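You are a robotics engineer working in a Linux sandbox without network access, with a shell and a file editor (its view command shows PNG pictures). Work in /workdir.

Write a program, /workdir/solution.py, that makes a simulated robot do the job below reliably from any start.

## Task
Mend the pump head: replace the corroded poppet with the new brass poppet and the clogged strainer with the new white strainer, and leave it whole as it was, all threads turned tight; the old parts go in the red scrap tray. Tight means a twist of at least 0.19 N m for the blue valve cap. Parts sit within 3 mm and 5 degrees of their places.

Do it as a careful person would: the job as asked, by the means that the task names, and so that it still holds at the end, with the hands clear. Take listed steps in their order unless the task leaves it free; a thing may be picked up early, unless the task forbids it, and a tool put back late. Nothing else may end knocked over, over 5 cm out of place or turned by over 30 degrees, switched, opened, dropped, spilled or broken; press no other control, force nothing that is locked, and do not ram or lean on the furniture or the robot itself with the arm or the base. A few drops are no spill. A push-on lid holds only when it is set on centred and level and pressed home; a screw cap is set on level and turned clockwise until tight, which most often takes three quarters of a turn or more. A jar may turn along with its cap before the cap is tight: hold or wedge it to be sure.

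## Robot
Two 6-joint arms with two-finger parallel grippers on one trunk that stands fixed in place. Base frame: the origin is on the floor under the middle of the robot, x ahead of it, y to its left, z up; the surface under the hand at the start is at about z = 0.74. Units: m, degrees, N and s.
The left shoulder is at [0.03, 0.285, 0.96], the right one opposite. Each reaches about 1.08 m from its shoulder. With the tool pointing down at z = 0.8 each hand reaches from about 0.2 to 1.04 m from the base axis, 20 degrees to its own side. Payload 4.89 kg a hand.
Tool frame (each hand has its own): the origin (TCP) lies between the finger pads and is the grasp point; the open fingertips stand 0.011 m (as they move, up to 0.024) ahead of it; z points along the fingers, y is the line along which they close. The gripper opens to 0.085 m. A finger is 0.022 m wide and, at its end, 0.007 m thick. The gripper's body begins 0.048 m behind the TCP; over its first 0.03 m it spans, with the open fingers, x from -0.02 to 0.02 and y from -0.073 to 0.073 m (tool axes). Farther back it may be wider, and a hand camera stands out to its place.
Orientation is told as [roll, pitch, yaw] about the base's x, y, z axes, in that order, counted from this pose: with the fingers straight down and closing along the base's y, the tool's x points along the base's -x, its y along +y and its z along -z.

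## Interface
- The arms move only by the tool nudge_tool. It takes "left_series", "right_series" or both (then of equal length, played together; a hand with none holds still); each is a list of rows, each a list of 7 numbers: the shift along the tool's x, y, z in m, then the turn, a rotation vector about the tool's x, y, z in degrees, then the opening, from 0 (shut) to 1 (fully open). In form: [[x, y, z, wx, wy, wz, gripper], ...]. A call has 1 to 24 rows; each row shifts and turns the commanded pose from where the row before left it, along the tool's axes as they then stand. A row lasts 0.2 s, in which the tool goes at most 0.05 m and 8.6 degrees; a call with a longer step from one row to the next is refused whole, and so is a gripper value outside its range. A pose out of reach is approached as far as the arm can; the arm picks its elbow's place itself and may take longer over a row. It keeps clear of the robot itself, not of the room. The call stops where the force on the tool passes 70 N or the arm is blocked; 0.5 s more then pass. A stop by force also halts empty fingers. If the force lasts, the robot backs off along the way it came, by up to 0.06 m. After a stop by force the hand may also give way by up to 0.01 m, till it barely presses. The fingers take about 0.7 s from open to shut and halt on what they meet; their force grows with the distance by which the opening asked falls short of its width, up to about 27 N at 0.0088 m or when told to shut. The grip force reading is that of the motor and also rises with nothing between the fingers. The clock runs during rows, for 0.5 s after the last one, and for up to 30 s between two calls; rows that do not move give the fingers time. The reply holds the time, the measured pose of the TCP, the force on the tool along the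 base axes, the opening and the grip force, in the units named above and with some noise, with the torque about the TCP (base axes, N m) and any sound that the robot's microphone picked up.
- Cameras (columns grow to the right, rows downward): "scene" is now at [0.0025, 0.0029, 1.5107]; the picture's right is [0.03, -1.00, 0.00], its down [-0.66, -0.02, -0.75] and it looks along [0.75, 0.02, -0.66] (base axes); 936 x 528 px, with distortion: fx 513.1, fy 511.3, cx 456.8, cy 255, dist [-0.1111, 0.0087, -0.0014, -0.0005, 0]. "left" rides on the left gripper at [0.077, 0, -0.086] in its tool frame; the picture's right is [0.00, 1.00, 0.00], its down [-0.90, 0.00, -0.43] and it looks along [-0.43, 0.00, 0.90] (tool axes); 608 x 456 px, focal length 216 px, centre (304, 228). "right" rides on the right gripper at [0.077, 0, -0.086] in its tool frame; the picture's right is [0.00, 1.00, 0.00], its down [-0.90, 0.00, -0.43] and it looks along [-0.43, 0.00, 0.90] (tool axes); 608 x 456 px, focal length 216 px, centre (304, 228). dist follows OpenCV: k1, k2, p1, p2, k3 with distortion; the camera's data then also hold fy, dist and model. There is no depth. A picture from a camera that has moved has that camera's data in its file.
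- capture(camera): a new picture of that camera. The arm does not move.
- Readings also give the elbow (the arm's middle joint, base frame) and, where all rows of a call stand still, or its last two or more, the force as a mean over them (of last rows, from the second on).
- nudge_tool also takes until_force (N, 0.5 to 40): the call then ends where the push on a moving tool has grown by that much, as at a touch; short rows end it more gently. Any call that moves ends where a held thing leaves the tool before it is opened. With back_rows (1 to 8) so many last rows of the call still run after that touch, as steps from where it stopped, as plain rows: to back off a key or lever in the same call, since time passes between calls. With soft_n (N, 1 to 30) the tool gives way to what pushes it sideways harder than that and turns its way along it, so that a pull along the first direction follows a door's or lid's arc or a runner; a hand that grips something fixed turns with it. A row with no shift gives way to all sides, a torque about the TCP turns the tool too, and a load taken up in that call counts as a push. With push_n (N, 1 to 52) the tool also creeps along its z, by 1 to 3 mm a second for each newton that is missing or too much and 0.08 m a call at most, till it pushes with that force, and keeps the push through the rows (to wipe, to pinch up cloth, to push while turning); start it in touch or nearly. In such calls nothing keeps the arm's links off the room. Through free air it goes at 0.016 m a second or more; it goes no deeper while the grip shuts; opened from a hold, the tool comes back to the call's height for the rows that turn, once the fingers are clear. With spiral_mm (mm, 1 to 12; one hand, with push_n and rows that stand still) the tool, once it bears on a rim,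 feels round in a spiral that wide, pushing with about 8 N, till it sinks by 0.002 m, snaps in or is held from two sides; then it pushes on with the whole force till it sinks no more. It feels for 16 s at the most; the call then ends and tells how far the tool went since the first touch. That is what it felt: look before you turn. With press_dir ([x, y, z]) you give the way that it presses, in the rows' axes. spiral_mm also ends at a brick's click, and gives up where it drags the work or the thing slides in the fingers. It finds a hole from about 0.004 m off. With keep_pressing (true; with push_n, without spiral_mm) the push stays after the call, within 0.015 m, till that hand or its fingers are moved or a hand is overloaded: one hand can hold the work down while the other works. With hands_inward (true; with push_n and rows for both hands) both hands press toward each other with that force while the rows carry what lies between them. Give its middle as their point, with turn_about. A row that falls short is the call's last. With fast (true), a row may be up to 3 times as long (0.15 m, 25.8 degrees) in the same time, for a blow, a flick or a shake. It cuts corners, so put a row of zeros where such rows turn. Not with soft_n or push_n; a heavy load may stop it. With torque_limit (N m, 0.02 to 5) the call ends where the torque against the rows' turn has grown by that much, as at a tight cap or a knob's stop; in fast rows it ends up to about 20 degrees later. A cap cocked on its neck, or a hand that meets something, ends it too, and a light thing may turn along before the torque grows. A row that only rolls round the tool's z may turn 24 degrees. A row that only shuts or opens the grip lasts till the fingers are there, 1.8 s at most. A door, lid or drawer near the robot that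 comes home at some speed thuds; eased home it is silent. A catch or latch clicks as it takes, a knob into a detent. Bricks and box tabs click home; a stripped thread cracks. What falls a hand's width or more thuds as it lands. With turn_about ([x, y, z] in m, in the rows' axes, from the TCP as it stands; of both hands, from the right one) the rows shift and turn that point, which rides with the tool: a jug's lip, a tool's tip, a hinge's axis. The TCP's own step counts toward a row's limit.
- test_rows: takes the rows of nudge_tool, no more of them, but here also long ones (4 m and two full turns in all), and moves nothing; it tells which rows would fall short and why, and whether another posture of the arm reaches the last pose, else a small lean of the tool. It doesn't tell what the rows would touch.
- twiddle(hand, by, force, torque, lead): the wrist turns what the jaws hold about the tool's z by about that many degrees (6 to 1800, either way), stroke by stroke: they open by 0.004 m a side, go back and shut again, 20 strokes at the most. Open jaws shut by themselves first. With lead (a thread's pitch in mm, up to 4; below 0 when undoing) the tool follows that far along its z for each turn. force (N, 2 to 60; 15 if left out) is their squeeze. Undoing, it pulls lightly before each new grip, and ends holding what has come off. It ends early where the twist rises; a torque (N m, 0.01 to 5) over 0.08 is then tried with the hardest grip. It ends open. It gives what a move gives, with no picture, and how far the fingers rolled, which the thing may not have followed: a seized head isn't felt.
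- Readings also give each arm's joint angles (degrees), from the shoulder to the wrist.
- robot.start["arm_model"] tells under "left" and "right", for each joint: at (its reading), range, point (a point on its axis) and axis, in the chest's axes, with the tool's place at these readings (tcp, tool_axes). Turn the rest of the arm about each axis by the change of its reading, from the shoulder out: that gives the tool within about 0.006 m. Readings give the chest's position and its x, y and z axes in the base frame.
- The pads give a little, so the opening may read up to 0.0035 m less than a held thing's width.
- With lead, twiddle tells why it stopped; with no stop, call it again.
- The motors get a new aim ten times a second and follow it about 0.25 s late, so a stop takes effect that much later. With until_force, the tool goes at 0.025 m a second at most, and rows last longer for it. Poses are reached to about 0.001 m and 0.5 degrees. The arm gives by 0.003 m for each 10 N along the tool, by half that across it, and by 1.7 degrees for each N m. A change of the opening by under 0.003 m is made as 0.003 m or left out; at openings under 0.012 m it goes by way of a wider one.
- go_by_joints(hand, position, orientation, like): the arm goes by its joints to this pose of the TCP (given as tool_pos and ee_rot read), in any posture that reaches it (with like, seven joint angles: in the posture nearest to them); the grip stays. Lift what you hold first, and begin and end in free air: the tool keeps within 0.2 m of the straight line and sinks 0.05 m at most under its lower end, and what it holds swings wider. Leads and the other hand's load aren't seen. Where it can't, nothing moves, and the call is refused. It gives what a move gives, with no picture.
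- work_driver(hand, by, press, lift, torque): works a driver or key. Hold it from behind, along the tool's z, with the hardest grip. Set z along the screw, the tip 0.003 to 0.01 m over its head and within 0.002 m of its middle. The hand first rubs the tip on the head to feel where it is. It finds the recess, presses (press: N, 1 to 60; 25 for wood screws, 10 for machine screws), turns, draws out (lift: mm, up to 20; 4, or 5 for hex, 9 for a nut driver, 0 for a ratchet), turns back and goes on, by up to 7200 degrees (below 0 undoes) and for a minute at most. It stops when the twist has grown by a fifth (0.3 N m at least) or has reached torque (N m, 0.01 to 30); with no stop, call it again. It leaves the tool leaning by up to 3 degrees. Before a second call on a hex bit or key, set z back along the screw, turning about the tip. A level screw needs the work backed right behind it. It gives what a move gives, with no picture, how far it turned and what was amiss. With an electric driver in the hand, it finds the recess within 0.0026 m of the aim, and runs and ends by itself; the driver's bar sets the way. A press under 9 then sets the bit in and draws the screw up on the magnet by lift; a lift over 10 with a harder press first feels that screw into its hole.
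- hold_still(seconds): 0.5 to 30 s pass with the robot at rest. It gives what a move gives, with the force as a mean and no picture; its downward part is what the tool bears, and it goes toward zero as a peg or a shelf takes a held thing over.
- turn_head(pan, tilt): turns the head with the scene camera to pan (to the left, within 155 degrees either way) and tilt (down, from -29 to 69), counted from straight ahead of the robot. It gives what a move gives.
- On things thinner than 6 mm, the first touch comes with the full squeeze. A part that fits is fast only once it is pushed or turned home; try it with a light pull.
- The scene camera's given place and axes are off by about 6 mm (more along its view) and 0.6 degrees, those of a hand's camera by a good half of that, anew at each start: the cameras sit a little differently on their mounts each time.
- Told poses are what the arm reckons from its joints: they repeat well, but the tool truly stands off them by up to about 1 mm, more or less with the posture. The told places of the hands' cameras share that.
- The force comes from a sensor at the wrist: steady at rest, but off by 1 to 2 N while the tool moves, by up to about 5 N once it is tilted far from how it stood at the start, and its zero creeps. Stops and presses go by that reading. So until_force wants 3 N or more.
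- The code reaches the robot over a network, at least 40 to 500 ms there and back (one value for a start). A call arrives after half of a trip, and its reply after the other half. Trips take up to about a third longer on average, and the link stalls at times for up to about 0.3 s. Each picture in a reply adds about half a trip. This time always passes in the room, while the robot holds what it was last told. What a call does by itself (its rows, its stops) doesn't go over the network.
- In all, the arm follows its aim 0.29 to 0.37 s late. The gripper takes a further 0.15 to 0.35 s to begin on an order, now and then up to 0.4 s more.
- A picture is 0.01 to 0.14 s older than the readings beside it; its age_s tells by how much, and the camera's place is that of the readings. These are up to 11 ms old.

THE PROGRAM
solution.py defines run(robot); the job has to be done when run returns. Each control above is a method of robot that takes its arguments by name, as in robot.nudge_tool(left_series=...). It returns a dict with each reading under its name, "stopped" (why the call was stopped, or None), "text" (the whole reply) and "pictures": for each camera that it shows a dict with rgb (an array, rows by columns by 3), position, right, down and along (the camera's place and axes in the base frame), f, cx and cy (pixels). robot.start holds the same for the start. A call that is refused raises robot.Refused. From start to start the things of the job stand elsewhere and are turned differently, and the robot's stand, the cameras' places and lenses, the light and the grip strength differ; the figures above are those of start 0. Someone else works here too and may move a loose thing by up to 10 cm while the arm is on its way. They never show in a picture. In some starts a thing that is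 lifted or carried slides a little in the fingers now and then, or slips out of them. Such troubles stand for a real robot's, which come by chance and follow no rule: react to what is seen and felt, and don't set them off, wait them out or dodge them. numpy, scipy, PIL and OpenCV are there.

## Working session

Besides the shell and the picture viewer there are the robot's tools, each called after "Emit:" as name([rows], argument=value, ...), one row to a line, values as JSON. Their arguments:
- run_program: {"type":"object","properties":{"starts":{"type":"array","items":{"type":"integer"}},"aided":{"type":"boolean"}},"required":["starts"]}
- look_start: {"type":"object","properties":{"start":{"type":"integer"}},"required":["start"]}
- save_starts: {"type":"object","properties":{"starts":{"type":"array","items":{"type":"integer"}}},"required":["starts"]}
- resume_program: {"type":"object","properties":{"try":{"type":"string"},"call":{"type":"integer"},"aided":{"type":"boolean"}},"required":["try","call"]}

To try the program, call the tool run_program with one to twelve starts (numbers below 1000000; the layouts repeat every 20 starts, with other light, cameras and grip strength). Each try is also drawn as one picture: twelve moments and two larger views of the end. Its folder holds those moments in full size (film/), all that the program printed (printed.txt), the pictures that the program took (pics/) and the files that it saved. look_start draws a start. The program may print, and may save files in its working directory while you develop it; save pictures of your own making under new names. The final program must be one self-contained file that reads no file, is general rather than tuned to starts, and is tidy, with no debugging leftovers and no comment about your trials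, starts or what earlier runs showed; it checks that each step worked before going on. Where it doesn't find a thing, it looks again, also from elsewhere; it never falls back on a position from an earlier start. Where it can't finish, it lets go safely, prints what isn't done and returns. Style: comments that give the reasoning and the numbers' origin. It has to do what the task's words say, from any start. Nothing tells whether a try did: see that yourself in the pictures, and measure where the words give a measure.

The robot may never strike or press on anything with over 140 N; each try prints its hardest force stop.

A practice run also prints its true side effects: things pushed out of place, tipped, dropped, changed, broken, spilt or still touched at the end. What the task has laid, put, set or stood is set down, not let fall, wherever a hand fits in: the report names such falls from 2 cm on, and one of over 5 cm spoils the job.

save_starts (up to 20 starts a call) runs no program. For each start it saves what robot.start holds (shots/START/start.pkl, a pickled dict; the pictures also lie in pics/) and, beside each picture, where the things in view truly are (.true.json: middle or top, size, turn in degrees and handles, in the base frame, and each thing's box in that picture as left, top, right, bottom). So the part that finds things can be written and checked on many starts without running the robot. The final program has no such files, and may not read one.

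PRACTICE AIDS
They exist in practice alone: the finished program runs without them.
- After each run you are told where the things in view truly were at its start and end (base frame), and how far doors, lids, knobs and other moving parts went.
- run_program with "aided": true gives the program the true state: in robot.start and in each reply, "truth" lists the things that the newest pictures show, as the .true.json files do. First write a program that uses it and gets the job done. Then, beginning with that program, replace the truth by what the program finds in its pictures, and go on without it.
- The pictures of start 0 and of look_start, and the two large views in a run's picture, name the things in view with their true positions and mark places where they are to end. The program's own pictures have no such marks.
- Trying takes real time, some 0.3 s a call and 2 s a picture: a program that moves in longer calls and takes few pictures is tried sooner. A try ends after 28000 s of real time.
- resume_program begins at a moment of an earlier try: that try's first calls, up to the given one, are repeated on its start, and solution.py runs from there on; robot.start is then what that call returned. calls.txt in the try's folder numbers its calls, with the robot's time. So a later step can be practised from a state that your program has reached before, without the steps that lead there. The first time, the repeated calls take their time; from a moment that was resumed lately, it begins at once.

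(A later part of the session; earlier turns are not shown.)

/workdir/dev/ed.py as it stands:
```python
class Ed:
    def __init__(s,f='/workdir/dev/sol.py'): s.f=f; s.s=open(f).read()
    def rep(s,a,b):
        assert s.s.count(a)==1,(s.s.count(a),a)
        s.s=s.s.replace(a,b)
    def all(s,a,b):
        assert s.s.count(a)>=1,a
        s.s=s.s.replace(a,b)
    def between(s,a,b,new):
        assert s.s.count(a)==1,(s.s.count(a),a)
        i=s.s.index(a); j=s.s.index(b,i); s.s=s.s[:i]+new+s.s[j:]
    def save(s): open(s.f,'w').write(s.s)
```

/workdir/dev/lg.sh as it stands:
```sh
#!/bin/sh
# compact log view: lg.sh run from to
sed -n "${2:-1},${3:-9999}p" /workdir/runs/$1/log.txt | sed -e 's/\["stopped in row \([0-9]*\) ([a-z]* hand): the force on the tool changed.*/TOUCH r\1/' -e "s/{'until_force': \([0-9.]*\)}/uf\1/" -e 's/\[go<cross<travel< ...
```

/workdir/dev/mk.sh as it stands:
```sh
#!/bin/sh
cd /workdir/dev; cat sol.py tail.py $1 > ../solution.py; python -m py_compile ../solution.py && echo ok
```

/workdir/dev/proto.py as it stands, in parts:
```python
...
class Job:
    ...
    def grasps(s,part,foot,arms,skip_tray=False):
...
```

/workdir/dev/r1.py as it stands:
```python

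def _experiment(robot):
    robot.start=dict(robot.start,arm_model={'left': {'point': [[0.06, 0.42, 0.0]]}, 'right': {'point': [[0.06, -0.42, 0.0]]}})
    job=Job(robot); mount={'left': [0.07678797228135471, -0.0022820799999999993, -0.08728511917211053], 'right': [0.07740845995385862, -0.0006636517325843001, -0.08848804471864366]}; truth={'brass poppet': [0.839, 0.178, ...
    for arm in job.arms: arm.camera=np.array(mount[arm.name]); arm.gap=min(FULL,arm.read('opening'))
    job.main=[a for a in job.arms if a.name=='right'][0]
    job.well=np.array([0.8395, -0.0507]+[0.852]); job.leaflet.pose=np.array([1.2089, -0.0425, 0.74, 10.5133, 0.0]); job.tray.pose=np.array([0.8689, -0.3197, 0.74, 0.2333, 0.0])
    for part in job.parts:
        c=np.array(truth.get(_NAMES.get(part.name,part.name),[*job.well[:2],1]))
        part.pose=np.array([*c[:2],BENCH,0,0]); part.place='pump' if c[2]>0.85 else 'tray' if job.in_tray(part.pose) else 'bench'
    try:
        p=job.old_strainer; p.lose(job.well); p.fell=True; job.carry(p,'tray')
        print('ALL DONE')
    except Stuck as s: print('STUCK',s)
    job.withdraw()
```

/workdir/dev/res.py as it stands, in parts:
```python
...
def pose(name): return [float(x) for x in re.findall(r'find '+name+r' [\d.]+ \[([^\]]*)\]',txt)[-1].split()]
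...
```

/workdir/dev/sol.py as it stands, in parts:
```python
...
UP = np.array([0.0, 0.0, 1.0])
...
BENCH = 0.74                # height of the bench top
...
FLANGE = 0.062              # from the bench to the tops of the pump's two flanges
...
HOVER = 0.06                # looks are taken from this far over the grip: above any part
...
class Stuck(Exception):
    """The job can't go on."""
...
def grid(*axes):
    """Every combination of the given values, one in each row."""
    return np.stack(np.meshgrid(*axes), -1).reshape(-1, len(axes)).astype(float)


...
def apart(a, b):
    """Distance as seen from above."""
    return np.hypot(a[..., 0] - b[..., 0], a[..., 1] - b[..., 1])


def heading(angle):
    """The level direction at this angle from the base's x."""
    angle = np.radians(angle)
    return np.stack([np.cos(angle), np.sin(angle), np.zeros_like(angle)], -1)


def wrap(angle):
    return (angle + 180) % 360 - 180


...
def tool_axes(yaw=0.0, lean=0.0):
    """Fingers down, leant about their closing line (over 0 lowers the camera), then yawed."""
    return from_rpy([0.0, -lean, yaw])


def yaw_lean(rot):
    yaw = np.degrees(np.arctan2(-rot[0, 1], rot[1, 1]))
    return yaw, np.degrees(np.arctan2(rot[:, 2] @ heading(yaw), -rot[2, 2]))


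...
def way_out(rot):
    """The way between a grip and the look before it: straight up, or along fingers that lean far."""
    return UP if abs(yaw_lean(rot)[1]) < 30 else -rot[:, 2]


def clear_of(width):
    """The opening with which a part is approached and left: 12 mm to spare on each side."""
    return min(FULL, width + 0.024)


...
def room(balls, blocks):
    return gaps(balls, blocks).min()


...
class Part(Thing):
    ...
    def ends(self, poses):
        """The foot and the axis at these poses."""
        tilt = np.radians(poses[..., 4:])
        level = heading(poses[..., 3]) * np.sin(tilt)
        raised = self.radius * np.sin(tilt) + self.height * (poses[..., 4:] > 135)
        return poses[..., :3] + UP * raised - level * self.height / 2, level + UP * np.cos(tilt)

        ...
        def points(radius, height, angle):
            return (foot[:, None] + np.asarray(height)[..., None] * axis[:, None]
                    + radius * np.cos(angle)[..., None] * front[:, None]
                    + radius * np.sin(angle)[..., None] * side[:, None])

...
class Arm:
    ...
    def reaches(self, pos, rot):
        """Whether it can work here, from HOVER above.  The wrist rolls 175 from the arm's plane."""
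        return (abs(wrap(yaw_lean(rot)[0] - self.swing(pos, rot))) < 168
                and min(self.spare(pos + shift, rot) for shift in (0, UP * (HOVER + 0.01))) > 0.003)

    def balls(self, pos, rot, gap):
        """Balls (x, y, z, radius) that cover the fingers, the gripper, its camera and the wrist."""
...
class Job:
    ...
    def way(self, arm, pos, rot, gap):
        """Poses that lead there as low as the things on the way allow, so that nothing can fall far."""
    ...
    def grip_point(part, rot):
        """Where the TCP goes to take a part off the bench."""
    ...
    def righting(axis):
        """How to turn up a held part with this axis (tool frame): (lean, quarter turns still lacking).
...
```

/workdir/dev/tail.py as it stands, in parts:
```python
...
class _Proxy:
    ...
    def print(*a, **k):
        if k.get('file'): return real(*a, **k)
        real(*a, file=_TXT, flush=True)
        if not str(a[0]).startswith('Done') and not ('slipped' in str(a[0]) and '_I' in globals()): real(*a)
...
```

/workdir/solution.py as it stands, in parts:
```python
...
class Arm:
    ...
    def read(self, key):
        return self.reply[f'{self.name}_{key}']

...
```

Emit:
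run_program(starts=[0,1,2,3,4,5,6,7,8,9,10,11], aided=true)

```text
start 0: the program ran to its end; ended at 355 s after 131 calls; force stops 0; side effects: rw cap on the floor; picture: runs/039_start0/film.png
truly, at the start (base frame, m): brass poppet middle [0.742, 0.006, 0.76], turned -29.0 degrees; white strainer middle [0.864, 0.215, 0.763], turned -144.0 degrees; blue valve cap middle [0.84, 0.0, 0.881], turned -90.0 degrees; red scrap tray top [0.87, -0.27, 0.744], turned -90.0 degrees; red scrap tray middle [0.87, -0.27, 0.757], turned -90.0 degrees
truly, at the end (base frame, m): brass poppet middle [0.742, 0.006, 0.76], turned -29.0 degrees; white strainer middle [0.864, 0.215, 0.763], turned -144.0 degrees; blue valve cap middle [0.531, -0.563, 0.029], turned 117.0 degrees; clogged strainer middle [0.84, 0.0, 0.875], turned -90.0 degrees; red scrap tray top [0.87, -0.27, 0.744], turned -90.0 degrees
Stopped: the valve cap is nowhere to be seen.  Not done: take off the cap; scrap the clogged strainer; take out the spring; scrap the corroded poppet; fit the brass poppet; refit the spring; fit the white strainer; screw the cap tight; see that the old parts are in the tray.
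calls 131 cpu 60

start 1: the program ran to its end; ended at 411 s after 160 calls; force stops 0; side effects: none; picture: runs/039_start1/film.png
truly, at the start (base frame, m): brass poppet middle [0.873, 0.259, 0.76], turned 50.0 degrees; white strainer middle [0.766, 0.254, 0.763], turned -147.0 degrees; blue valve cap middle [0.84, 0.1, 0.881], turned -90.0 degrees; red scrap tray top [0.87, -0.17, 0.744], turned -90.0 degrees
truly, at the end (base frame, m): brass poppet middle [0.873, 0.259, 0.76], turned 50.0 degrees; valve spring middle [0.773, 0.05, 0.756], turned -90.0 degrees; white strainer middle [0.766, 0.254, 0.763], turned -147.0 degrees; blue valve cap middle [0.691, 0.1, 0.764], turned -10.0 degrees; corroded poppet middle [0.787, 0.02, 0.757], turned -88.0 degrees; clogged strainer middle [0.87, -0.187, 0.767], turned -90.0 degrees; red scrap tray top [0.87, -0.17, 0.744], turned -90.0 degrees
Stopped: no hand can get at the corroded poppet.  Not done: scrap the corroded poppet; fit the brass poppet; refit the spring; fit the white strainer; screw the cap tight; see that the old parts are in the tray.
calls 160 cpu 52

start 2: the program ran to its end; ended at 1217 s after 414 calls; force stops 0; side effects: none; picture: runs/039_start2/film.png
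truly, at the start (base frame, m): brass poppet middle [0.732, 0.16, 0.76], turned 56.0 degrees; white strainer middle [0.781, 0.103, 0.763], turned 72.0 degrees; blue valve cap middle [0.89, 0.15, 0.881], turned -90.0 degrees; red scrap tray top [0.92, -0.12, 0.744], turned -90.0 degrees
truly, at the end (base frame, m): brass poppet middle [0.148, 0.106, 0.055], turned 86.0 degrees; valve spring middle [0.781, 0.21, 0.756], turned -90.0 degrees; white strainer middle [0.781, 0.103, 0.763], turned 72.0 degrees; blue valve cap middle [0.881, 0.351, 0.764], turned -140.0 degrees; corroded poppet middle [0.904, -0.092, 0.764], turned -89.0 degrees; clogged strainer middle [0.92, -0.151, 0.767], turned -85.0 degrees; red scrap tray top [0.92, -0.12, 0.744], turned -90.0 degrees
Stopped: the brass poppet is nowhere to be seen.  Not done: fit the brass poppet; refit the spring; fit the white strainer; screw the cap tight; see that the old parts are in the tray.
calls 414 cpu 291

start 3: the program ran to its end; ended at 792 s after 325 calls; force stops 0; side effects: none; picture: runs/039_start3/film.png
truly, at the start (base frame, m): brass poppet middle [0.733, 0.068, 0.76], turned -102.0 degrees; white strainer middle [0.799, 0.37, 0.763], turned 96.0 degrees; blue valve cap middle [0.84, 0.05, 0.881], turned -90.0 degrees; red scrap tray top [0.87, -0.22, 0.744], turned -90.0 degrees
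truly, at the end (base frame, m): blue valve cap middle [0.84, 0.05, 0.881], turned -7.0 degrees; corroded poppet middle [0.868, -0.263, 0.753], turned -176.0 degrees; clogged strainer middle [0.868, -0.204, 0.764], turned -90.0 degrees; red scrap tray top [0.87, -0.22, 0.744], turned -90.0 degrees
calls 325 cpu 109

start 4: the program ran to its end; ended at 1046 s after 362 calls; force stops 0; side effects: rw poppet on the floor; picture: runs/039_start4/film.png
truly, at the start (base frame, m): brass poppet middle [0.849, 0.082, 0.76], turned -12.0 degrees; white strainer middle [0.928, 0.082, 0.763], turned -63.0 degrees; blue valve cap middle [0.84, -0.05, 0.881], turned -90.0 degrees; red scrap tray top [0.87, -0.32, 0.744], turned -90.0 degrees; red scrap tray middle [0.87, -0.32, 0.757], turned -90.0 degrees
truly, at the end (base frame, m): valve spring middle [0.711, -0.15, 0.756], turned -90.0 degrees; white strainer middle [0.928, 0.082, 0.763], turned -63.0 degrees; blue valve cap middle [0.691, -0.05, 0.764], turned -10.0 degrees; corroded poppet middle [0.865, -0.279, 0.764], turned 0.0 degrees; clogged strainer middle [0.868, -0.335, 0.764], turned 180.0 degrees; red scrap tray top [0.87, -0.323, 0.744], turned -90.0 degrees
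Stopped: the brass poppet is nowhere to be seen.  Not done: fit the brass poppet; refit the spring; fit the white strainer; screw the cap tight; see that the old parts are in the tray.
calls 362 cpu 301

start 5: the program ran to its end; ended at 914 s after 344 calls; force stops 0; side effects: none; picture: runs/039_start5/film.png
truly, at the start (base frame, m): brass poppet middle [0.858, 0.23, 0.76], turned -49.0 degrees; white strainer middle [0.734, 0.099, 0.763], turned -177.0 degrees; blue valve cap middle [0.84, 0.05, 0.881], turned -90.0 degrees; red scrap tray top [0.87, -0.22, 0.744], turned -90.0 degrees
truly, at the end (base frame, m): blue valve cap middle [0.84, 0.05, 0.881], turned -4.0 degrees; corroded poppet middle [0.87, -0.249, 0.753], turned -84.0 degrees; clogged strainer middle [0.87, -0.193, 0.767], turned -91.0 degrees; red scrap tray top [0.87, -0.22, 0.744], turned -90.0 degrees
calls 344 cpu 106

start 6: the program ran to its end; ended at 752 s after 325 calls; force stops 0; side effects: none; picture: runs/039_start6/film.png
truly, at the start (base frame, m): brass poppet middle [0.731, 0.139, 0.76], turned -141.0 degrees; white strainer middle [0.919, -0.102, 0.763], turned -41.0 degrees; blue valve cap middle [0.84, 0.0, 0.881], turned -90.0 degrees; red scrap tray top [0.87, -0.27, 0.744], turned -90.0 degrees
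truly, at the end (base frame, m): brass poppet middle [0.841, 0.0, 0.872], turned -138.0 degrees; blue valve cap middle [0.84, 0.0, 0.881], turned -6.0 degrees; corroded poppet middle [0.87, -0.241, 0.764], turned -179.0 degrees; clogged strainer middle [0.87, -0.299, 0.767], turned -31.0 degrees; red scrap tray top [0.87, -0.27, 0.744], turned -90.0 degrees
calls 325 cpu 96

start 7: the program ran to its end; ended at 953 s after 343 calls; force stops 0; side effects: none; picture: runs/039_start7/film.png
truly, at the start (base frame, m): brass poppet middle [0.665, -0.004, 0.76], turned 114.0 degrees; white strainer middle [0.73, 0.133, 0.763], turned 137.0 degrees; blue valve cap middle [0.84, 0.0, 0.881], turned -90.0 degrees; red scrap tray top [0.87, -0.27, 0.744], turned -90.0 degrees; red scrap tray middle [0.87, -0.27, 0.757], turned -90.0 degrees
truly, at the end (base frame, m): brass poppet middle [0.84, 0.0, 0.872], turned 116.0 degrees; valve spring middle [0.84, -0.001, 0.878], turned -90.0 degrees; white strainer middle [0.84, -0.001, 0.875], turned 137.0 degrees; blue valve cap middle [0.84, 0.0, 0.881], turned -9.0 degrees; corroded poppet middle [0.868, -0.301, 0.753], turned 101.0 degrees; clogged strainer middle [0.869, -0.241, 0.767], turned -90.0 degrees; red scrap tray top [0.87, -0.27, 0.744], turned -90.0 degrees
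calls 343 cpu 107

start 8: the program ran to its end; ended at 1122 s after 452 calls; force stops 0; side effects: none; picture: runs/039_start8/film.png
truly, at the start (base frame, m): brass poppet middle [0.884, 0.236, 0.76], turned 8.0 degrees; white strainer middle [0.799, 0.2, 0.763], turned 32.0 degrees; blue valve cap middle [0.84, 0.0, 0.881], turned -90.0 degrees; red scrap tray top [0.87, -0.27, 0.744], turned -90.0 degrees; red scrap tray middle [0.87, -0.27, 0.757], turned -90.0 degrees
truly, at the end (base frame, m): brass poppet middle [0.84, 0.0, 0.872], turned 9.0 degrees; valve spring middle [0.84, 0.0, 0.878], turned -90.0 degrees; white strainer middle [0.839, -0.001, 0.875], turned -13.0 degrees; blue valve cap middle [0.84, 0.0, 0.881], turned 21.0 degrees; corroded poppet middle [0.871, -0.303, 0.764], turned 92.0 degrees; clogged strainer middle [0.872, -0.242, 0.767], turned -91.0 degrees; red scrap tray top [0.873, -0.272, 0.744], turned -91.0 degrees
calls 452 cpu 186

start 9: the program ran to its end; ended at 1008 s after 382 calls; force stops 0; side effects: none; picture: runs/039_start9/film.png
truly, at the start (base frame, m): brass poppet middle [0.744, 0.143, 0.76], turned 54.0 degrees; white strainer middle [0.967, 0.096, 0.763], turned -10.0 degrees; blue valve cap middle [0.84, -0.05, 0.881], turned -90.0 degrees; red scrap tray top [0.87, -0.32, 0.744], turned -90.0 degrees
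truly, at the end (base frame, m): white strainer middle [0.84, -0.05, 0.875], turned -43.0 degrees; blue valve cap middle [0.84, -0.05, 0.881], turned -12.0 degrees; corroded poppet middle [0.87, -0.292, 0.764], turned -180.0 degrees; clogged strainer middle [0.87, -0.351, 0.767], turned -90.0 degrees; red scrap tray top [0.87, -0.32, 0.744], turned -90.0 degrees
calls 382 cpu 111

start 10: the program ran to its end; ended at 541 s after 216 calls; force stops 0; side effects: none; picture: runs/039_start10/film.png
truly, at the start (base frame, m): brass poppet middle [0.871, 0.24, 0.76], turned -47.0 degrees; white strainer middle [0.71, -0.084, 0.763], turned -89.0 degrees; blue valve cap middle [0.84, 0.0, 0.881], turned -90.0 degrees; red scrap tray top [0.87, -0.27, 0.744], turned -90.0 degrees
truly, at the end (base frame, m): brass poppet middle [0.84, 0.0, 0.872], turned -46.0 degrees; valve spring middle [0.794, 0.029, 0.759], turned -108.0 degrees; white strainer middle [0.71, -0.084, 0.763], turned -89.0 degrees; blue valve cap middle [0.689, 0.04, 0.764], turned -10.0 degrees; corroded poppet middle [0.87, -0.241, 0.764], turned 0.0 degrees; clogged strainer middle [0.869, -0.286, 0.767], turned 42.0 degrees; red scrap tray top [0.87, -0.27, 0.744], turned -90.0 degrees
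Stopped: no hand can get at the spring.  Not done: refit the spring; fit the white strainer; screw the cap tight; see that the old parts are in the tray.
calls 216 cpu 62

start 11: the program ran to its end; ended at 1053 s after 410 calls; force stops 0; side effects: none; picture: runs/039_start11/film.png
truly, at the start (base frame, m): brass poppet middle [0.81, 0.152, 0.76], turned -95.0 degrees; white strainer middle [0.742, 0.226, 0.763], turned 176.0 degrees; blue valve cap middle [0.84, 0.0, 0.881], turned -90.0 degrees; red scrap tray top [0.87, -0.27, 0.744], turned -90.0 degrees
truly, at the end (base frame, m): white strainer middle [0.841, 0.0, 0.875], turned 175.0 degrees; blue valve cap middle [0.84, 0.0, 0.881], turned -11.0 degrees; corroded poppet middle [0.871, -0.243, 0.753], turned 134.0 degrees; clogged strainer middle [0.869, -0.304, 0.767], turned -92.0 degrees; red scrap tray top [0.87, -0.278, 0.744], turned -89.0 degrees
calls 410 cpu 148
```

```bash
cd /workdir; for s in 0 1 2 3 4 5 6 7 8 9 10 11; do echo "== $s"; grep -h "FELL\|INJECT\|Stopped" runs/039_start$s/log.txt | cut -c1-130 | grep -v INJECT; done; grep -c INJECT runs/039_start*/log.txt | tr '\n' ' '; cmp solution.py dev/sol_v4.py | head -1
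```

```text
== 0
FELL valve cap from [-0.084 -0.045  0.041] to [-0.309 -0.563 -0.711] tilt 90
Stopped: the valve cap is nowhere to be seen.  Not done: take off the cap; scrap the clogged strainer; take out the spring; scrap 
== 1
FELL spring from [-0.087 -0.066  0.02 ] to [-0.067 -0.05   0.016] tilt 0
FELL corroded poppet from [-0.05  -0.13   0.037] to [-0.053 -0.08   0.017] tilt 72
Stopped: no hand can get at the corroded poppet.  Not done: scrap the corroded poppet; fit the brass poppet; refit the spring; fit
== 2
FELL valve cap from [-0.     0.02   0.113] to [0.    0.001 0.147] tilt 0
FELL valve cap from [0.    0.    0.105] to [0.    0.001 0.147] tilt 0
FELL clogged strainer from [-0.107 -0.278 -0.012] to [-0.108 -0.277  0.023] tilt 0
FELL brass poppet from [-0.002  0.     0.081] to [-0.741 -0.043 -0.685] tilt 100
Stopped: the brass poppet is nowhere to be seen.  Not done: fit the brass poppet; refit the spring; fit the white strainer; screw 
== 3
FELL clogged strainer from [-0.032 -0.07   0.09 ] to [-0.138 -0.316  0.02 ] tilt 90
FELL spring from [-0.098 -0.045  0.008] to [-0.072 -0.035  0.016] tilt 0
FELL corroded poppet from [-0.076 -0.254 -0.011] to [-0.132 -0.238  0.009] tilt 101
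== 4
FELL clogged strainer from [ 0.009 -0.076  0.091] to [ 0.176 -0.167  0.02 ] tilt 90
FELL brass poppet from [0.001 0.    0.081] to [-0.898  0.413 -0.731] tilt 101
Stopped: the brass poppet is nowhere to be seen.  Not done: fit the brass poppet; refit the spring; fit the white strainer; screw 
== 5
FELL clogged strainer from [ 0.    -0.001  0.09 ] to [-0.001  0.001  0.135] tilt 0
FELL corroded poppet from [-0.046 -0.1    0.04 ] to [-0.111 -0.088  0.009] tilt 101
FELL brass poppet from [0.006 0.059 0.08 ] to [0.045 0.143 0.009] tilt 101
== 6
FELL clogged strainer from [ 0.016 -0.131  0.046] to [-0.181 -0.181  0.023] tilt 180
FELL clogged strainer from [-0.139 -0.202 -0.011] to [-0.158 -0.126  0.023] tilt 180
FELL spring from [-0.086 -0.067  0.02 ] to [-0.115 -0.087  0.016] tilt 0
== 7
FELL corroded poppet from [ 0.005 -0.046  0.08 ] to [-0.001  0.003  0.135] tilt 28
FELL corroded poppet from [ 0.003 -0.036  0.075] to [0.128 0.005 0.02 ] tilt 0
FELL corroded poppet from [ 0.114 -0.041 -0.012] to [ 0.19  -0.074  0.009] tilt 101
== 8
FELL valve cap from [-0.112  0.     0.016] to [-0.086  0.001  0.024] tilt 0
FELL corroded poppet from [ 0.007 -0.068  0.08 ] to [0.009 0.015 0.128] tilt 76
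FELL corroded poppet from [ 0.019 -0.072  0.059] to [-0.034 -0.112  0.02 ] tilt 0
FELL white strainer from [-0.073  0.114 -0.011] to [-0.019  0.186  0.02 ] tilt 90
== 9
FELL brass poppet from [-0.038  0.079  0.044] to [-0.057  0.118  0.02 ] tilt 0
FELL brass poppet from [-0.03   0.068  0.027] to [-0.053  0.13   0.009] tilt 101
FELL white strainer from [ 0.054  0.158 -0.013] to [0.102 0.15  0.023] tilt 0
== 10
FELL clogged strainer from [ 0.004 -0.046  0.113] to [ 0.001 -0.     0.135] tilt 0
FELL clogged strainer from [ 0.007 -0.07   0.113] to [ 0.016 -0.141  0.023] tilt 180
FELL spring from [-0.044  0.064  0.051] to [-0.046  0.029  0.019] tilt 90
Stopped: no hand can get at the spring.  Not done: refit the spring; fit the white strainer; screw the cap tight; see that the old
== 11
FELL corroded poppet from [ 0.015 -0.13   0.032] to [-0.021 -0.138  0.009] tilt 101
FELL corroded poppet from [-0.022 -0.133 -0.036] to [-0.017 -0.127  0.009] tilt 101
FELL spring from [-0.086 -0.067  0.019] to [-0.123 -0.095  0.016] tilt 0
FELL spring from [-0.053 -0.041  0.07 ] to [-0.08  -0.062  0.016] tilt 0
runs/039_start0/log.txt:1 runs/039_start1/log.txt:2 runs/039_start10/log.txt:3 runs/039_start11/log.txt:3 runs/039_start2/log.txt:3 runs/039_start3/log.txt:3 runs/039_start4/log.txt:2 runs/039_start5/log.txt:3 runs/039_start6/log.txt:3 runs/039_start7/log.txt:3 runs/039_start8/log.txt:3 runs/039_start9/log.txt:3 solution.py dev/sol_v4.py differ: byte 1337, line 30
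```

```bash
cd /workdir/dev; for s in 1 10; do n=$(grep -n "Stopped" ../runs/039_start$s/log.txt | cut -d: -f1); W=170 ./lg.sh 039_start$s $((n-14)) $n | cut -c1-170; ls ../runs/039_start$s/pics | tail -3; done
```

```text
150 372.0 l x21 [0.4983, 0.4201, 1.0009] [-0.1, 0.3, 0.2] F[-0.2, -0.7, -0.2] Tz -0.03 op 0.0851  [go<cross<park<travel<view_over] 
151 377.2 r x22 [0.7902, -0.0291, 0.94] [0.1, 0.3, -29.9] F[0.0, 1.0, -0.6] Tz 0.01 op 0.0851  [T<view_over<search_bench] 
152 0.0 SHOT#28 right [view_over<search_bench<search]
     find corroded poppet 0.27 [0.7749 0.0217 0.74   0.     0.    ] err [-12.1   1.7] tilt 72 cpu 0.3
     find corroded poppet 0.22 [  0.7752   0.0212   0.74    76.296  100.    ] err [-11.8   1.2] tilt 72 cpu 2.6
153 384.9 r x17 [0.7905, -0.0293, 0.9404] [0.2, 0.2, 70.0] F[0.1, 0.9, 0.0] Tz 0.0 op 0.0851  [T<view_over<views] 
154 0.0 SHOT#29 right [view_over<views<search_bench]
     find corroded poppet 0.36 [0.776  0.0194 0.74   0.     0.    ] err [-11.   -0.6] tilt 72 cpu 0.5
     find corroded poppet 0.25 [  0.774    0.0248   0.74     0.0778 100.    ] err [-13.    4.8] tilt 72 cpu 4.3
155 395.6 r x22 [0.5007, -0.4192, 1.002] [0.1, 0.3, -0.1] F[0.6, 1.0, -0.2] Tz 0.0 op 0.0851  [go<cross<park<travel<view_over] 
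156 400.8 l x22 [0.7754, 0.0205, 0.9402] [0.3, 0.3, 45.2] F[-0.3, -0.6, -0.3] Tz 0.0 op 0.0851  [T<view_over<search_bench] 
157 0.0 SHOT#30 left [view_over<search_bench<search]
     find corroded poppet 0.28 [0.7751 0.0201 0.74   0.     0.    ] err [-11.9   0.1] tilt 72 cpu 0.3
     find corroded poppet 0.49 [  0.7873   0.0228   0.74    12.4925 100.    ] err [0.3 2.8] tilt 72 cpu 0.6
Stopped: no hand can get at the corroded poppet.  Not done: scrap the corroded poppet; fit the brass poppet; refit the spring; fit the white strainer; screw the cap tight
188_right.png
192_left.json
192_left.png
201 507.0 r x12 [0.8392, 0.0017, 0.9325] [-0.4, 0.0, 0.1] F[0.3, 0.8, -1.1] Tz 0.02 op 0.0115  [T<insert<carry] 
202 508.1 r x2 [0.8392, 0.0004, 0.932] [-0.4, 0.0, 0.1] F[0.4, 0.7, -1.0] Tz 0.01 op 0.0115  [go<settle<insert<carry] 
203 511.9 r x18 [0.8397, 0.0005, 0.8957] [-0.4, 0.0, 0.1] F[1.9, 0.9, -1.6] Tz 0.02 op 0.0115 uf4.0 [go<rise<feel_down<insert<carry] TOUCH r16
204 518.6 r x3 [0.8408, 0.0008, 0.8919] [-0.8, 0.3, 0.6] F[-0.2, -0.8, 0.2] Tz 0.01 op 0.0115 {'spiral_mm': 4, 'push_n': 8} [insert<carry] ['the right tool went since the
205 520.0 r x1 [0.8409, 0.0008, 0.8919] [-0.8, 0.3, 0.6] F[0.9, 0.2, -0.2] Tz 0.01 op 0.0365  [grip<release<insert<carry] 
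206 521.7 r x5 [0.8415, 0.0011, 0.9422] [-0.8, 0.3, 0.6] F[0.2, 0.6, -0.6] Tz 0.01 op 0.0365  [go<release<insert<carry] 
207 523.1 r x3 [0.84, 0.0013, 0.9312] [-0.1, -0.1, -0.1] F[0.7, 0.4, -0.3] Tz 0.02 op 0.0  [T<feel_top<feel_pump] 
208 524.0 r x1 [0.84, 0.0013, 0.9313] [-0.1, -0.1, -0.1] F[0.6, 0.4, -0.3] Tz 0.02 op 0.0  [grip<feel_top<feel_pump<seated<carry] 
209 525.1 r x2 [0.8398, 0.0001, 0.9312] [-0.1, -0.1, -0.1] F[0.7, 1.0, -0.9] Tz 0.02 op 0.0  [go<settle<feel_top<feel_pump<seated] 
210 526.3 r x2 [0.8399, 0.0001, 0.9325] [-0.1, -0.1, -0.1] F[0.7, 0.7, -0.5] Tz 0.01 op 0.0  [go<settle<feel_top<feel_pump<seated] 
211 527.4 r x2 [0.8399, 0.0002, 0.9313] [-0.1, -0.1, -0.1] F[0.2, 1.0, -0.7] Tz 0.02 op 0.0  [go<settle<feel_top<feel_pump<seated] 
212 529.9 r x10 [0.8395, 0.0, 0.9156] [-0.1, -0.1, -0.1] F[0.0, 0.4, 0.5] Tz 0.03 op 0.0 uf4.0 [go<rise<feel_down<feel_top<feel_pump] TOUCH r9
213 531.2 r x3 [0.8398, 0.0, 0.9319] [-0.1, -0.1, -0.1] F[0.5, 0.8, -0.6] Tz 0.02 op 0.0  [go<rise<feel_top<feel_pump<seated] 
Done: fit the brass poppet.
Stopped: no hand can get at the spring.  Not done: refit the spring; fit the white strainer; screw the cap tight; see that the old parts are in the tray.
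228_left.png
233_right.json
233_right.png
```

```bash
cd /workdir/dev; cp sol_v4.py ../solution.py; grep -n "find spring\|FELL spring\|INJECT spring" ../runs/039_start10/log.txt | cut -c1-150; grep -n "note_slip" ../runs/039_start10/log.txt ../runs/039_start1/log.txt | cut -c1-90; python - <<'EOF'
import pickle,cv2,numpy as np
def shots(run): return [e for e in pickle.load(open(f'/workdir/runs/{run}/log.pkl','rb')) if e['kind']=='shot']
def crop(e,name):
    im=cv2.imdecode(np.frombuffer(e['pic']['rgb'],np.uint8),1)
    t=[t for t in e['truth'] if t['name']==name and 'centre' in t]
    if not t: return None
    p=e['pic']; l=(np.array(t[0]['centre'])-p['position'])@np.array([p['right'],p['down'],p['along']]).T
    u,v=p['cx']+p['f']*l[0]/l[2],p['cy']+p['f']*l[1]/l[2]
    return cv2.resize(cv2.getRectSubPix(im,(110,110),(float(u),float(v))),None,fx=3,fy=3,interpolation=cv2.INTER_CUBIC)
a=[crop(e,'corroded poppet') for e in shots('039_start1')[-3:]]
S=shots('039_start10'); k=[i for i,e in enumerate(S) if 'search_bench' in e['tag'] and any(t['name']=='valve spring' and t.get('tilt')==90 for t in e['truth'])]
b=[crop(S[i],'valve spring') for i in k][:3]; b+= [b[-1]*0]*(3-len(b))
cv2.imwrite('plate.png',np.vstack([np.hstack(a),np.hstack(b)]))
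EOF
```

```text
174:INJECT spring row 4
184:FELL spring from [-0.044  0.064  0.051] to [-0.046  0.029  0.019] tilt 90
193:     find spring 0.49 [0.7897 0.0911 0.74   0.     0.    ] err [-4.3 62.1] tilt 90 cpu 0.5
194:     find spring 0.60 [  0.7962   0.0268   0.74   -18.952   90.    ] err [ 2.2 -2.2] tilt 90 cpu 2.7
229:     find spring 0.39 [0.7853 0.0388 0.74   0.     0.    ] err [-8.7  9.8] tilt 90 cpu 0.5
230:     find spring 0.48 [ 0.7893  0.024   0.74    1.8221 90.    ] err [-4.7 -5. ] tilt 90 cpu 2.1
../runs/039_start10/log.txt:108:90 210.0 hold_still x0 [0.844, -0.0459, 0.9647] [0.2, -0.2
../runs/039_start10/log.txt:109:91 211.5 r x4 [0.8439, -0.0457, 0.9942] [0.2, -0.2, 0.0] F
../runs/039_start10/log.txt:131:110 268.8 hold_still x0 [0.8471, -0.0693, 0.9646] [-0.2, 0
../runs/039_start10/log.txt:132:111 270.3 r x4 [0.8467, -0.0692, 0.9939] [-0.2, 0.2, 0.0] 
../runs/039_start10/log.txt:179:147 363.5 hold_still x0 [0.7961, 0.0641, 0.9025] [0.1, 0.2
../runs/039_start10/log.txt:180:148 365.1 r x4 [0.7959, 0.064, 0.9331] [0.1, 0.2, -0.1] F[
../runs/039_start1/log.txt:145:122 292.5 hold_still x0 [0.5004, -0.4187, 1.0016] [0.1, 0.4
../runs/039_start1/log.txt:146:123 294.1 l x4 [0.7528, 0.0334, 0.9013] [-0.1, 0.1, 0.1] F[
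../runs/039_start1/log.txt:170:141 343.3 hold_still x0 [0.5004, -0.4187, 1.0016] [0.1, 0.4
../runs/039_start1/log.txt:171:142 344.9 l x4 [0.7894, -0.0297, 0.9185] [-0.1, -0.2, -0.1]
```

View /workdir/dev/plate.png

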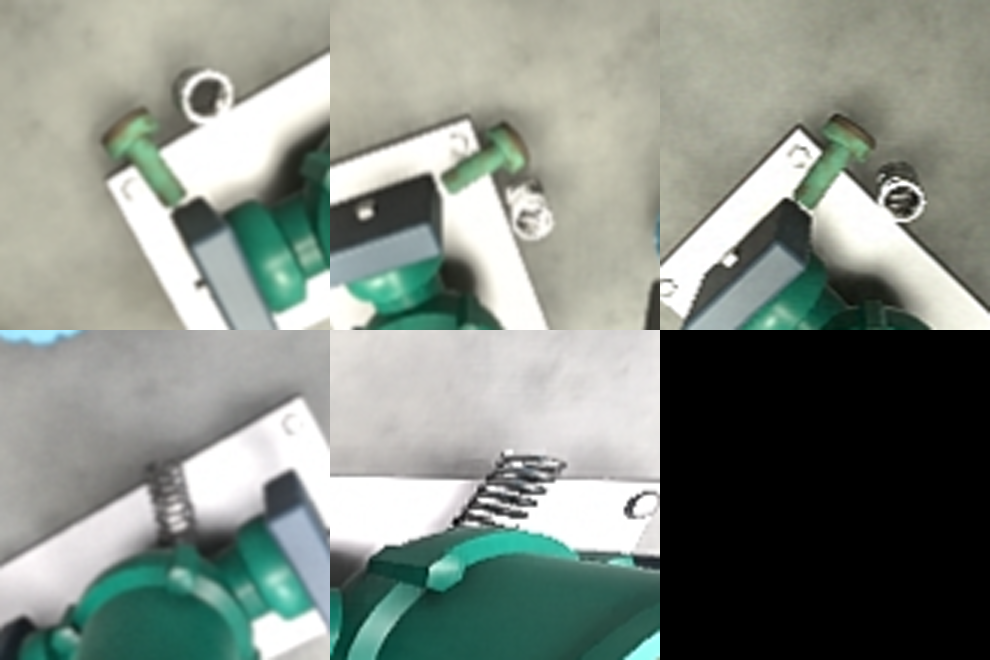

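```bash
cd /workdir/dev; cp sol.py sol_v5c.py; cat > e_tmp.py <<'EOF'
from ed import Ed
e=Ed()
e.rep('''FLANGE = 0.062              # from the bench to the tops of the pump's two flanges
''','''FLANGE = 0.062              # from the bench to the tops of the pump's two flanges
PLATE = (0.058, 0.102, 0.01)    # the pump's base plate: half its length, half its width, its height
''')
e.rep('''                  (x, y, 0, 0.058, 0.102, 0, BENCH + 0.01)]         # plate
''','''                  (x, y, 0, *PLATE[:2], 0, BENCH + PLATE[2])]       # plate
''')
e.rep('''        if thing.pose is not None and thing.pose[2] > BENCH + FLANGE / 2:     # it was seen on a flange
            points[apart(points, thing.pose) < 0.01, 2] += FLANGE
''','''        if thing.fell:
            points[(abs(points - self.well)[:, :2] < PLATE[:2]).all(1), 2] += PLATE[2]
        if thing.pose is not None and thing.pose[2] > BENCH + FLANGE / 2:     # it was seen on a flange
            points[apart(points, thing.pose) < 0.01, 2] = BENCH + FLANGE
''')
e.between('''        Where there is room that is the wanted arm''','''    def take_from_bench''','''        Where there is room that is the wanted arm, square on and with no lean.  Close to something
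        else the part may be taken 6 mm off the middle of the pads, 20 degrees askew of them, by its
        outer half, or from just over the pump's plate.  Grasps within some 25 degrees of a failed
        one are avoided.
        """
        blocks, axis = self.blocks(part), part.ends(part.pose)[1]
        if part.lying:
            angles = grid(part.pose[3] + np.arange(0, 360, 90), [0, 20, -20], [26, 12, 0, -12, -26, -45])
        else:
            angles = grid(np.arange(-165, 166, 15), [0], [0, 8, 14, 20, 26, -12, -24, -45])
        shifts = grid([0, 0.006, -0.006, 0.012, -0.012], [0, max(0, BENCH + PLATE[2] + 0.002 - part.pose[2])])
        options = []
        for arm, (yaw, skew, lean), (aside, up) in itertools.product(self.arms, angles, shifts):
            rot, shift = tool_axes(yaw + skew, lean), aside * heading(yaw + skew) + up * UP
            pos, span, along = self.grip_point(part, rot) + shift, part.span(rot), shift @ axis
            off_pads = abs(aside) > 0.01 and not (part.lying and span == part.width)
            on_head = not part.plain and along < -0.003     # the pads would catch a poppet's head
            if off_pads or on_head or not arm.reaches(pos, rot):
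                continue
            stages = [(pos, span), (pos, clear_of(span)), (pos + HOVER * way_out(rot), clear_of(span))]
            gap = room(np.vstack([arm.balls(at, rot, width) for at, width in stages]), blocks)
            # A cost of 100 is one more set-down on the way.
            ends_at, lacking = self.righting(axis @ tool_axes(yaw, lean))
            cost = 100 * (lacking + (arm is not wanted or ends_at is None or abs(ends_at) > 1 or lacking > 0))
            cost += 0.1 * abs(wrap(yaw)) + abs(lean) + 10 * abs(skew) + (aside / 0.002) ** 2 + 30000 * up
            cost += sum(max(0, 60 - 100 * np.linalg.norm(rot - tried)) for tried in part.tried)
            if gap > 0.002:
                options.append((cost + 1500 * max(0, 0.02 - gap), arm, rot, shift))
        if not options:
            raise Stuck(f'no hand can get at the {part.name}')
        return min(options, key=lambda option: option[0])[1:]

''')
e.save()
EOF
python e_tmp.py; python res.py 039_start1 "p=job.old_poppet; p.lose(job.well+[-0.05,-0.13,0]); p.fell=True; job.carry(p,'tray')" > r1.py; ./mk.sh r1.py; grep -o "truth=.*" r1.py
```

```text
ok
truth={'brass poppet': [0.873, 0.259, 0.76], 'white strainer': [0.766, 0.254, 0.763], 'blue valve cap': [0.691, 0.1, 0.764], 'red scrap tray': [0.87, -0.17, 0.757], 'leaflet': [1.139, 0.149, 0.873], 'clogged strainer': [0.87, -0.187, 0.767], 'spring carton': [1.24, -0.42, 0.785], 'valve spring': [0.773, 0.05, 0.756], 'corroded poppet': [0.787, 0.02, 0.757]}
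```

Emit:
resume_program(try="039_start1", call=142, aided=true)

```text
start 1: the program ran to its end; ended at 387 s after 13 calls; force stops 0; side effects: none; picture: runs/040_start1/film.png
truly, at the start (base frame, m): brass poppet middle [0.873, 0.259, 0.76], turned 50.0 degrees; white strainer middle [0.766, 0.254, 0.763], turned -147.0 degrees; blue valve cap middle [0.84, 0.1, 0.881], turned -90.0 degrees; red scrap tray top [0.87, -0.17, 0.744], turned -90.0 degrees
truly, at the end (base frame, m): brass poppet middle [0.873, 0.259, 0.76], turned 50.0 degrees; valve spring middle [0.773, 0.05, 0.756], turned -90.0 degrees; white strainer middle [0.766, 0.254, 0.763], turned -147.0 degrees; blue valve cap middle [0.691, 0.1, 0.764], turned -10.0 degrees; corroded poppet middle [0.787, 0.02, 0.757], turned -88.0 degrees; clogged strainer middle [0.87, -0.187, 0.767], turned -90.0 degrees; red scrap tray top [0.87, -0.17, 0.744], turned -90.0 degrees
STUCK no hand can get at the corroded poppet
calls 13 cpu 6
```

```bash
cd /workdir/dev; grep "find" ../runs/040_start1/log.txt | cut -c1-140; python res.py 039_start10 "p=job.spring; p.lose(job.well+[-0.044,0.064,0]); p.fell=True; job.new_poppet.place='pump'; job.carry(p,'pump')" > r1.py; ./mk.sh r1.py; grep -n "^Done\|^21[0-9] " ../runs/039_start10/log.txt | cut -c1-60 | tail -6
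```

```text
     find corroded poppet 0.25 [0.7745 0.0184 0.74   0.     0.    ] err [-12.5  -1.6] tilt 72 cpu 0.2
     find corroded poppet 0.43 [  0.7832   0.0182   0.75    13.7126 100.    ] err [-3.8 -1.8] tilt 72 cpu 1.6
ok
258:212 529.9 r x10 [0.8395, 0.0, 0.9156] [-0.1, -0.1, -0.1]
259:213 531.2 r x3 [0.8398, 0.0, 0.9319] [-0.1, -0.1, -0.1] 
260:Done: fit the brass poppet.
262:214 533.9 r x1 [0.8398, 0.0, 0.9318] [-0.1, -0.1, -0.1] 
263:215 535.4 r x4 [0.8401, -0.0006, 0.9712] [-0.1, -0.1, -0
264:216 541.0 r x24 [0.5013, -0.4198, 0.9988] [0.3, 0.0, -0.
```

Emit:
resume_program(try="039_start10", call=213, aided=true)

```text
start 10: the program ran to its end; ended at 809 s after 95 calls; force stops 0; side effects: none; picture: runs/041_start10/film.png
truly, at the start (base frame, m): brass poppet middle [0.871, 0.24, 0.76], turned -47.0 degrees; white strainer middle [0.71, -0.084, 0.763], turned -89.0 degrees; blue valve cap middle [0.84, 0.0, 0.881], turned -90.0 degrees; red scrap tray top [0.87, -0.27, 0.744], turned -90.0 degrees
truly, at the end (base frame, m): brass poppet middle [0.84, 0.0, 0.872], turned -46.0 degrees; valve spring middle [0.839, 0.001, 0.878], turned -167.0 degrees; white strainer middle [0.71, -0.084, 0.763], turned -89.0 degrees; blue valve cap middle [0.689, 0.04, 0.764], turned -10.0 degrees; corroded poppet middle [0.87, -0.241, 0.764], turned 0.0 degrees; clogged strainer middle [0.869, -0.286, 0.767], turned 42.0 degrees; red scrap tray top [0.87, -0.27, 0.744], turned -90.0 degrees
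ALL DONE
calls 95 cpu 70
```

```bash
cd /workdir/dev; cat > e_tmp.py <<'EOF'
from ed import Ed
e=Ed()
e.between('''    def best_grasp(self, part, wanted):''','''    def take_from_bench''','''    def grasps(self, part, wanted, shifts):
        """Every (cost, arm, rot, shift) that there is room for, with one of the shifts (aside, up).

        Cheapest is the wanted arm, square on and with no lean.  Grasps within some 25 degrees of a
        failed one are avoided.
        """
        blocks, axis = self.blocks(part), part.ends(part.pose)[1]
        if part.lying:
            angles = grid(part.pose[3] + np.arange(0, 360, 90), [0, 20, -20], [26, 12, 0, -12, -26, -45])
        else:
            angles = grid(np.arange(-165, 166, 15), [0], [0, 8, 14, 20, 26, -12, -24, -45])
        options = []
        for arm, (yaw, skew, lean), (aside, up) in itertools.product(self.arms, angles, shifts):
            rot, shift = tool_axes(yaw + skew, lean), aside * heading(yaw + skew) + up * UP
            pos, span = self.grip_point(part, rot) + shift, part.span(rot)
            off_pads = abs(aside) > 0.01 and not (part.lying and span == part.width)
            on_head = not part.plain and shift @ axis < -0.003      # the pads would catch a poppet's head
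            if off_pads or on_head or not arm.reaches(pos, rot):
                continue
            stages = [(pos, span), (pos, clear_of(span)), (pos + HOVER * way_out(rot), clear_of(span))]
            gap = room(np.vstack([arm.balls(at, rot, width) for at, width in stages]), blocks)
            # A cost of 100 is one more set-down on the way.
            ends_at, lacking = self.righting(axis @ tool_axes(yaw, lean))
            cost = 100 * (lacking + (arm is not wanted or ends_at is None or abs(ends_at) > 1 or lacking > 0))
            cost += 0.1 * abs(wrap(yaw)) + abs(lean) + 10 * abs(skew) + 2000 * abs(aside) + 30000 * up
            cost += sum(max(0, 60 - 100 * np.linalg.norm(rot - tried)) for tried in part.tried)
            if gap > 0.002:
                options.append((cost + 1500 * max(0, 0.02 - gap), arm, rot, shift))
        return options

    def best_grasp(self, part, wanted):
        """The (arm, rot, shift) to take a part off the bench with.

        Close to something else it may be taken 6 mm off the middle of the pads.  Failing that, it is
        taken by its outer half, or with the fingertips just over the pump's plate.
        """
        aside, up = [0, 0.006, -0.006], max(0, BENCH + PLATE[2] + 0.002 - part.pose[2])
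        options = (self.grasps(part, wanted, grid(aside, 0))
                   or self.grasps(part, wanted, grid(aside + [0.012, -0.012], [0, up])))
        if not options:
            raise Stuck(f'no hand can get at the {part.name}')
        return min(options, key=lambda option: option[0])[1:]

''')
e.rep('''FLANGE = 0.062              # from the bench to the tops of the pump's two flanges
PLATE = (0.058, 0.102, 0.01)    # the pump's base plate: half its length, half its width, its height
''','''FLANGE = 0.062              # from the bench to the tops of the pump's two flanges
PLATE = 0.058, 0.102, 0.01  # the pump's base plate: half its sides in x and y, and its height
''')
e.save()
EOF
python e_tmp.py; awk 'length>110{print FILENAME": "FNR": "length}' sol.py; cat > t_tmp.py <<'EOF'
import sol,pickle,glob,time,numpy as np
class R: start=pickle.load(open(glob.glob('/workdir/shots/*/start.pkl')[0],'rb'))
j=sol.Job(R); j.main=j.arms[1]; j.well=np.array([0.84,0.1,0.852])
p=j.old_poppet; j.cap.place='bench'; j.cap.pose=np.array([0.691,0.1,0.74,0,0]); j.old_strainer.place=None; j.spring.pose=np.array([0.773,0.05,0.74,0,0])
for spring in ('bench',None):
  j.spring.place=spring
  for pose in ([0.7832,0.0182,0.75,13.7,100],[0.7873,0.0228,0.74,12.5,100]):
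    p.pose=np.array(pose); p.place='bench'; t=time.time()
    try: a,rot,sh=j.best_grasp(p,j.arms[0]); print(spring,pose,a.name,np.round(sol.yaw_lean(rot)),sh.round(3),(j.grip_point(p,rot)+sh).round(3),round(time.time()-t,1))
    except sol.Stuck as s: print(spring,pose,s)
EOF
python t_tmp.py
```

```text
bench [0.7832, 0.0182, 0.75, 13.7, 100] no hand can get at the corroded poppet
bench [0.7873, 0.0228, 0.74, 12.5, 100] no hand can get at the corroded poppet
None [0.7832, 0.0182, 0.75, 13.7, 100] left [-166.  -26.] [0. 0. 0.] [0.779 0.017 0.777] 0.7
None [0.7873, 0.0228, 0.74, 12.5, 100] left [-168.  -26.] [0.    0.    0.012] [0.783 0.022 0.779] 2.5
```

```bash
cd /workdir/dev; grep -n "FELL\|note_slip" ../runs/032_start17/log.txt | cut -c1-130; grep -n "^15[3-5] " ../runs/032_start17/log.txt | cut -c1-160; grep -A3 "    try:" ../runs/033_start17/solution.py | tail -5 | cut -c1-250; grep -n "job.carry" ../runs/033_start17/solution.py | cut -c1-250; python - <<'EOF'
s=open('/workdir/runs/033_start17/solution.py').read()
open('/workdir/dev/r1.py','w').write(s[s.rindex('\ndef _experiment'):])
EOF
./mk.sh r1.py
```

```text
124:104 235.6 hold_still x0 [0.7538, 0.0656, 0.8704] [0.1, 0.1, 0.2] F[-0.7, -0.6, 0.3] Tz 0.0 op 0.0 {'seconds': 3} [note_slip<ca
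125:105 237.2 r x4 [0.7538, 0.0657, 0.9002] [0.1, 0.1, 0.2] F[-0.3, 0.1, -0.9] Tz 0.0 op 0.0  [go<rise<note_slip<carry] 
129:FELL spring from [-0.086  0.066  0.018] to [-0.139  0.053  0.009] tilt 90
164:135 308.5 hold_still x0 [0.81, 0.0053, 0.9323] [0.1, -0.1, -13.2] F[-0.2, 0.0, -0.5] Tz -0.01 op 0.0 {'seconds': 3} [note_slip
165:136 310.1 r x4 [0.8102, 0.0053, 0.9623] [0.1, -0.1, -13.2] F[0.0, 0.1, -0.7] Tz 0.0 op 0.0  [go<rise<note_slip<carry] 
168:FELL brass poppet from [-0.03   0.006  0.08 ] to [-0.137  0.015  0.02 ] tilt 0
188:152 356.8 hold_still x0 [0.7249, 0.0112, 0.8542] [-0.4, -0.1, -76.4] F[-1.2, 0.0, -0.8] Tz -0.01 op 0.0 {'seconds': 3} [note_s
189:153 358.4 r x4 [0.7246, 0.0111, 0.8836] [-0.4, -0.1, -76.4] F[-0.4, -0.2, -0.9] Tz -0.02 op 0.0  [go<rise<note_slip<carry] 
192:FELL brass poppet from [-0.115  0.012  0.002] to [-0.066  0.01   0.014] tilt 81
189:153 358.4 r x4 [0.7246, 0.0111, 0.8836] [-0.4, -0.1, -76.4] F[-0.4, -0.2, -0.9] Tz -0.02 op 0.0  [go<rise<note_slip<carry] 
190:154 363.6 r x22 [0.5005, -0.4214, 0.9987] [-0.1, -0.4, 0.2] F[-0.1, -0.2, -0.4] Tz -0.01 op 0.0  [go<cross<park<travel<view_over] 
191:155 368.6 l x21 [0.7233, 0.0098, 0.9429] [-0.2, -0.5, -0.6] F[-0.5, 0.4, -0.3] Tz 0.0 op 0.0851  [go<cross<travel<view_over<search] 
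--
    try:
        p=job.new_poppet; p.lose(p.pose); p.fell=True; job.spring.pose=np.array([0.701,0.052,BENCH,0,90]); job.carry(p,'pump')
        print('ALL DONE')
    except Stuck as s: print('STUCK',s)
1441:        p=job.new_poppet; p.lose(p.pose); p.fell=True; job.spring.pose=np.array([0.701,0.052,BENCH,0,90]); job.carry(p,'pump')
ok
```

Emit:
resume_program(try="032_start17", call=155, aided=true)

```text
start 17: the program ran to its end; ended at 1772 s after 447 calls; force stops 0; side effects: none; picture: runs/042_start17/film.png
truly, at the start (base frame, m): brass poppet middle [0.735, 0.02, 0.76], turned 34.0 degrees; white strainer middle [0.79, 0.172, 0.763], turned -16.0 degrees; blue valve cap middle [0.84, 0.0, 0.881], turned -90.0 degrees; red scrap tray top [0.87, -0.27, 0.744], turned -90.0 degrees; red scrap tray middle [0.87, -0.27, 0.757], turned -90.0 degrees
truly, at the end (base frame, m): brass poppet middle [0.774, 0.009, 0.754], turned 77.0 degrees; valve spring middle [0.701, 0.052, 0.749], turned -96.0 degrees; white strainer middle [0.79, 0.172, 0.763], turned -16.0 degrees; blue valve cap middle [0.691, -0.079, 0.764], turned -11.0 degrees; corroded poppet middle [0.867, -0.241, 0.764], turned -178.0 degrees; clogged strainer middle [0.868, -0.286, 0.767], turned -90.0 degrees; red scrap tray top [0.87, -0.27, 0.744], turned -90.0 degrees
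STUCK the brass poppet could not be brought to the pump
calls 447 cpu 384
```

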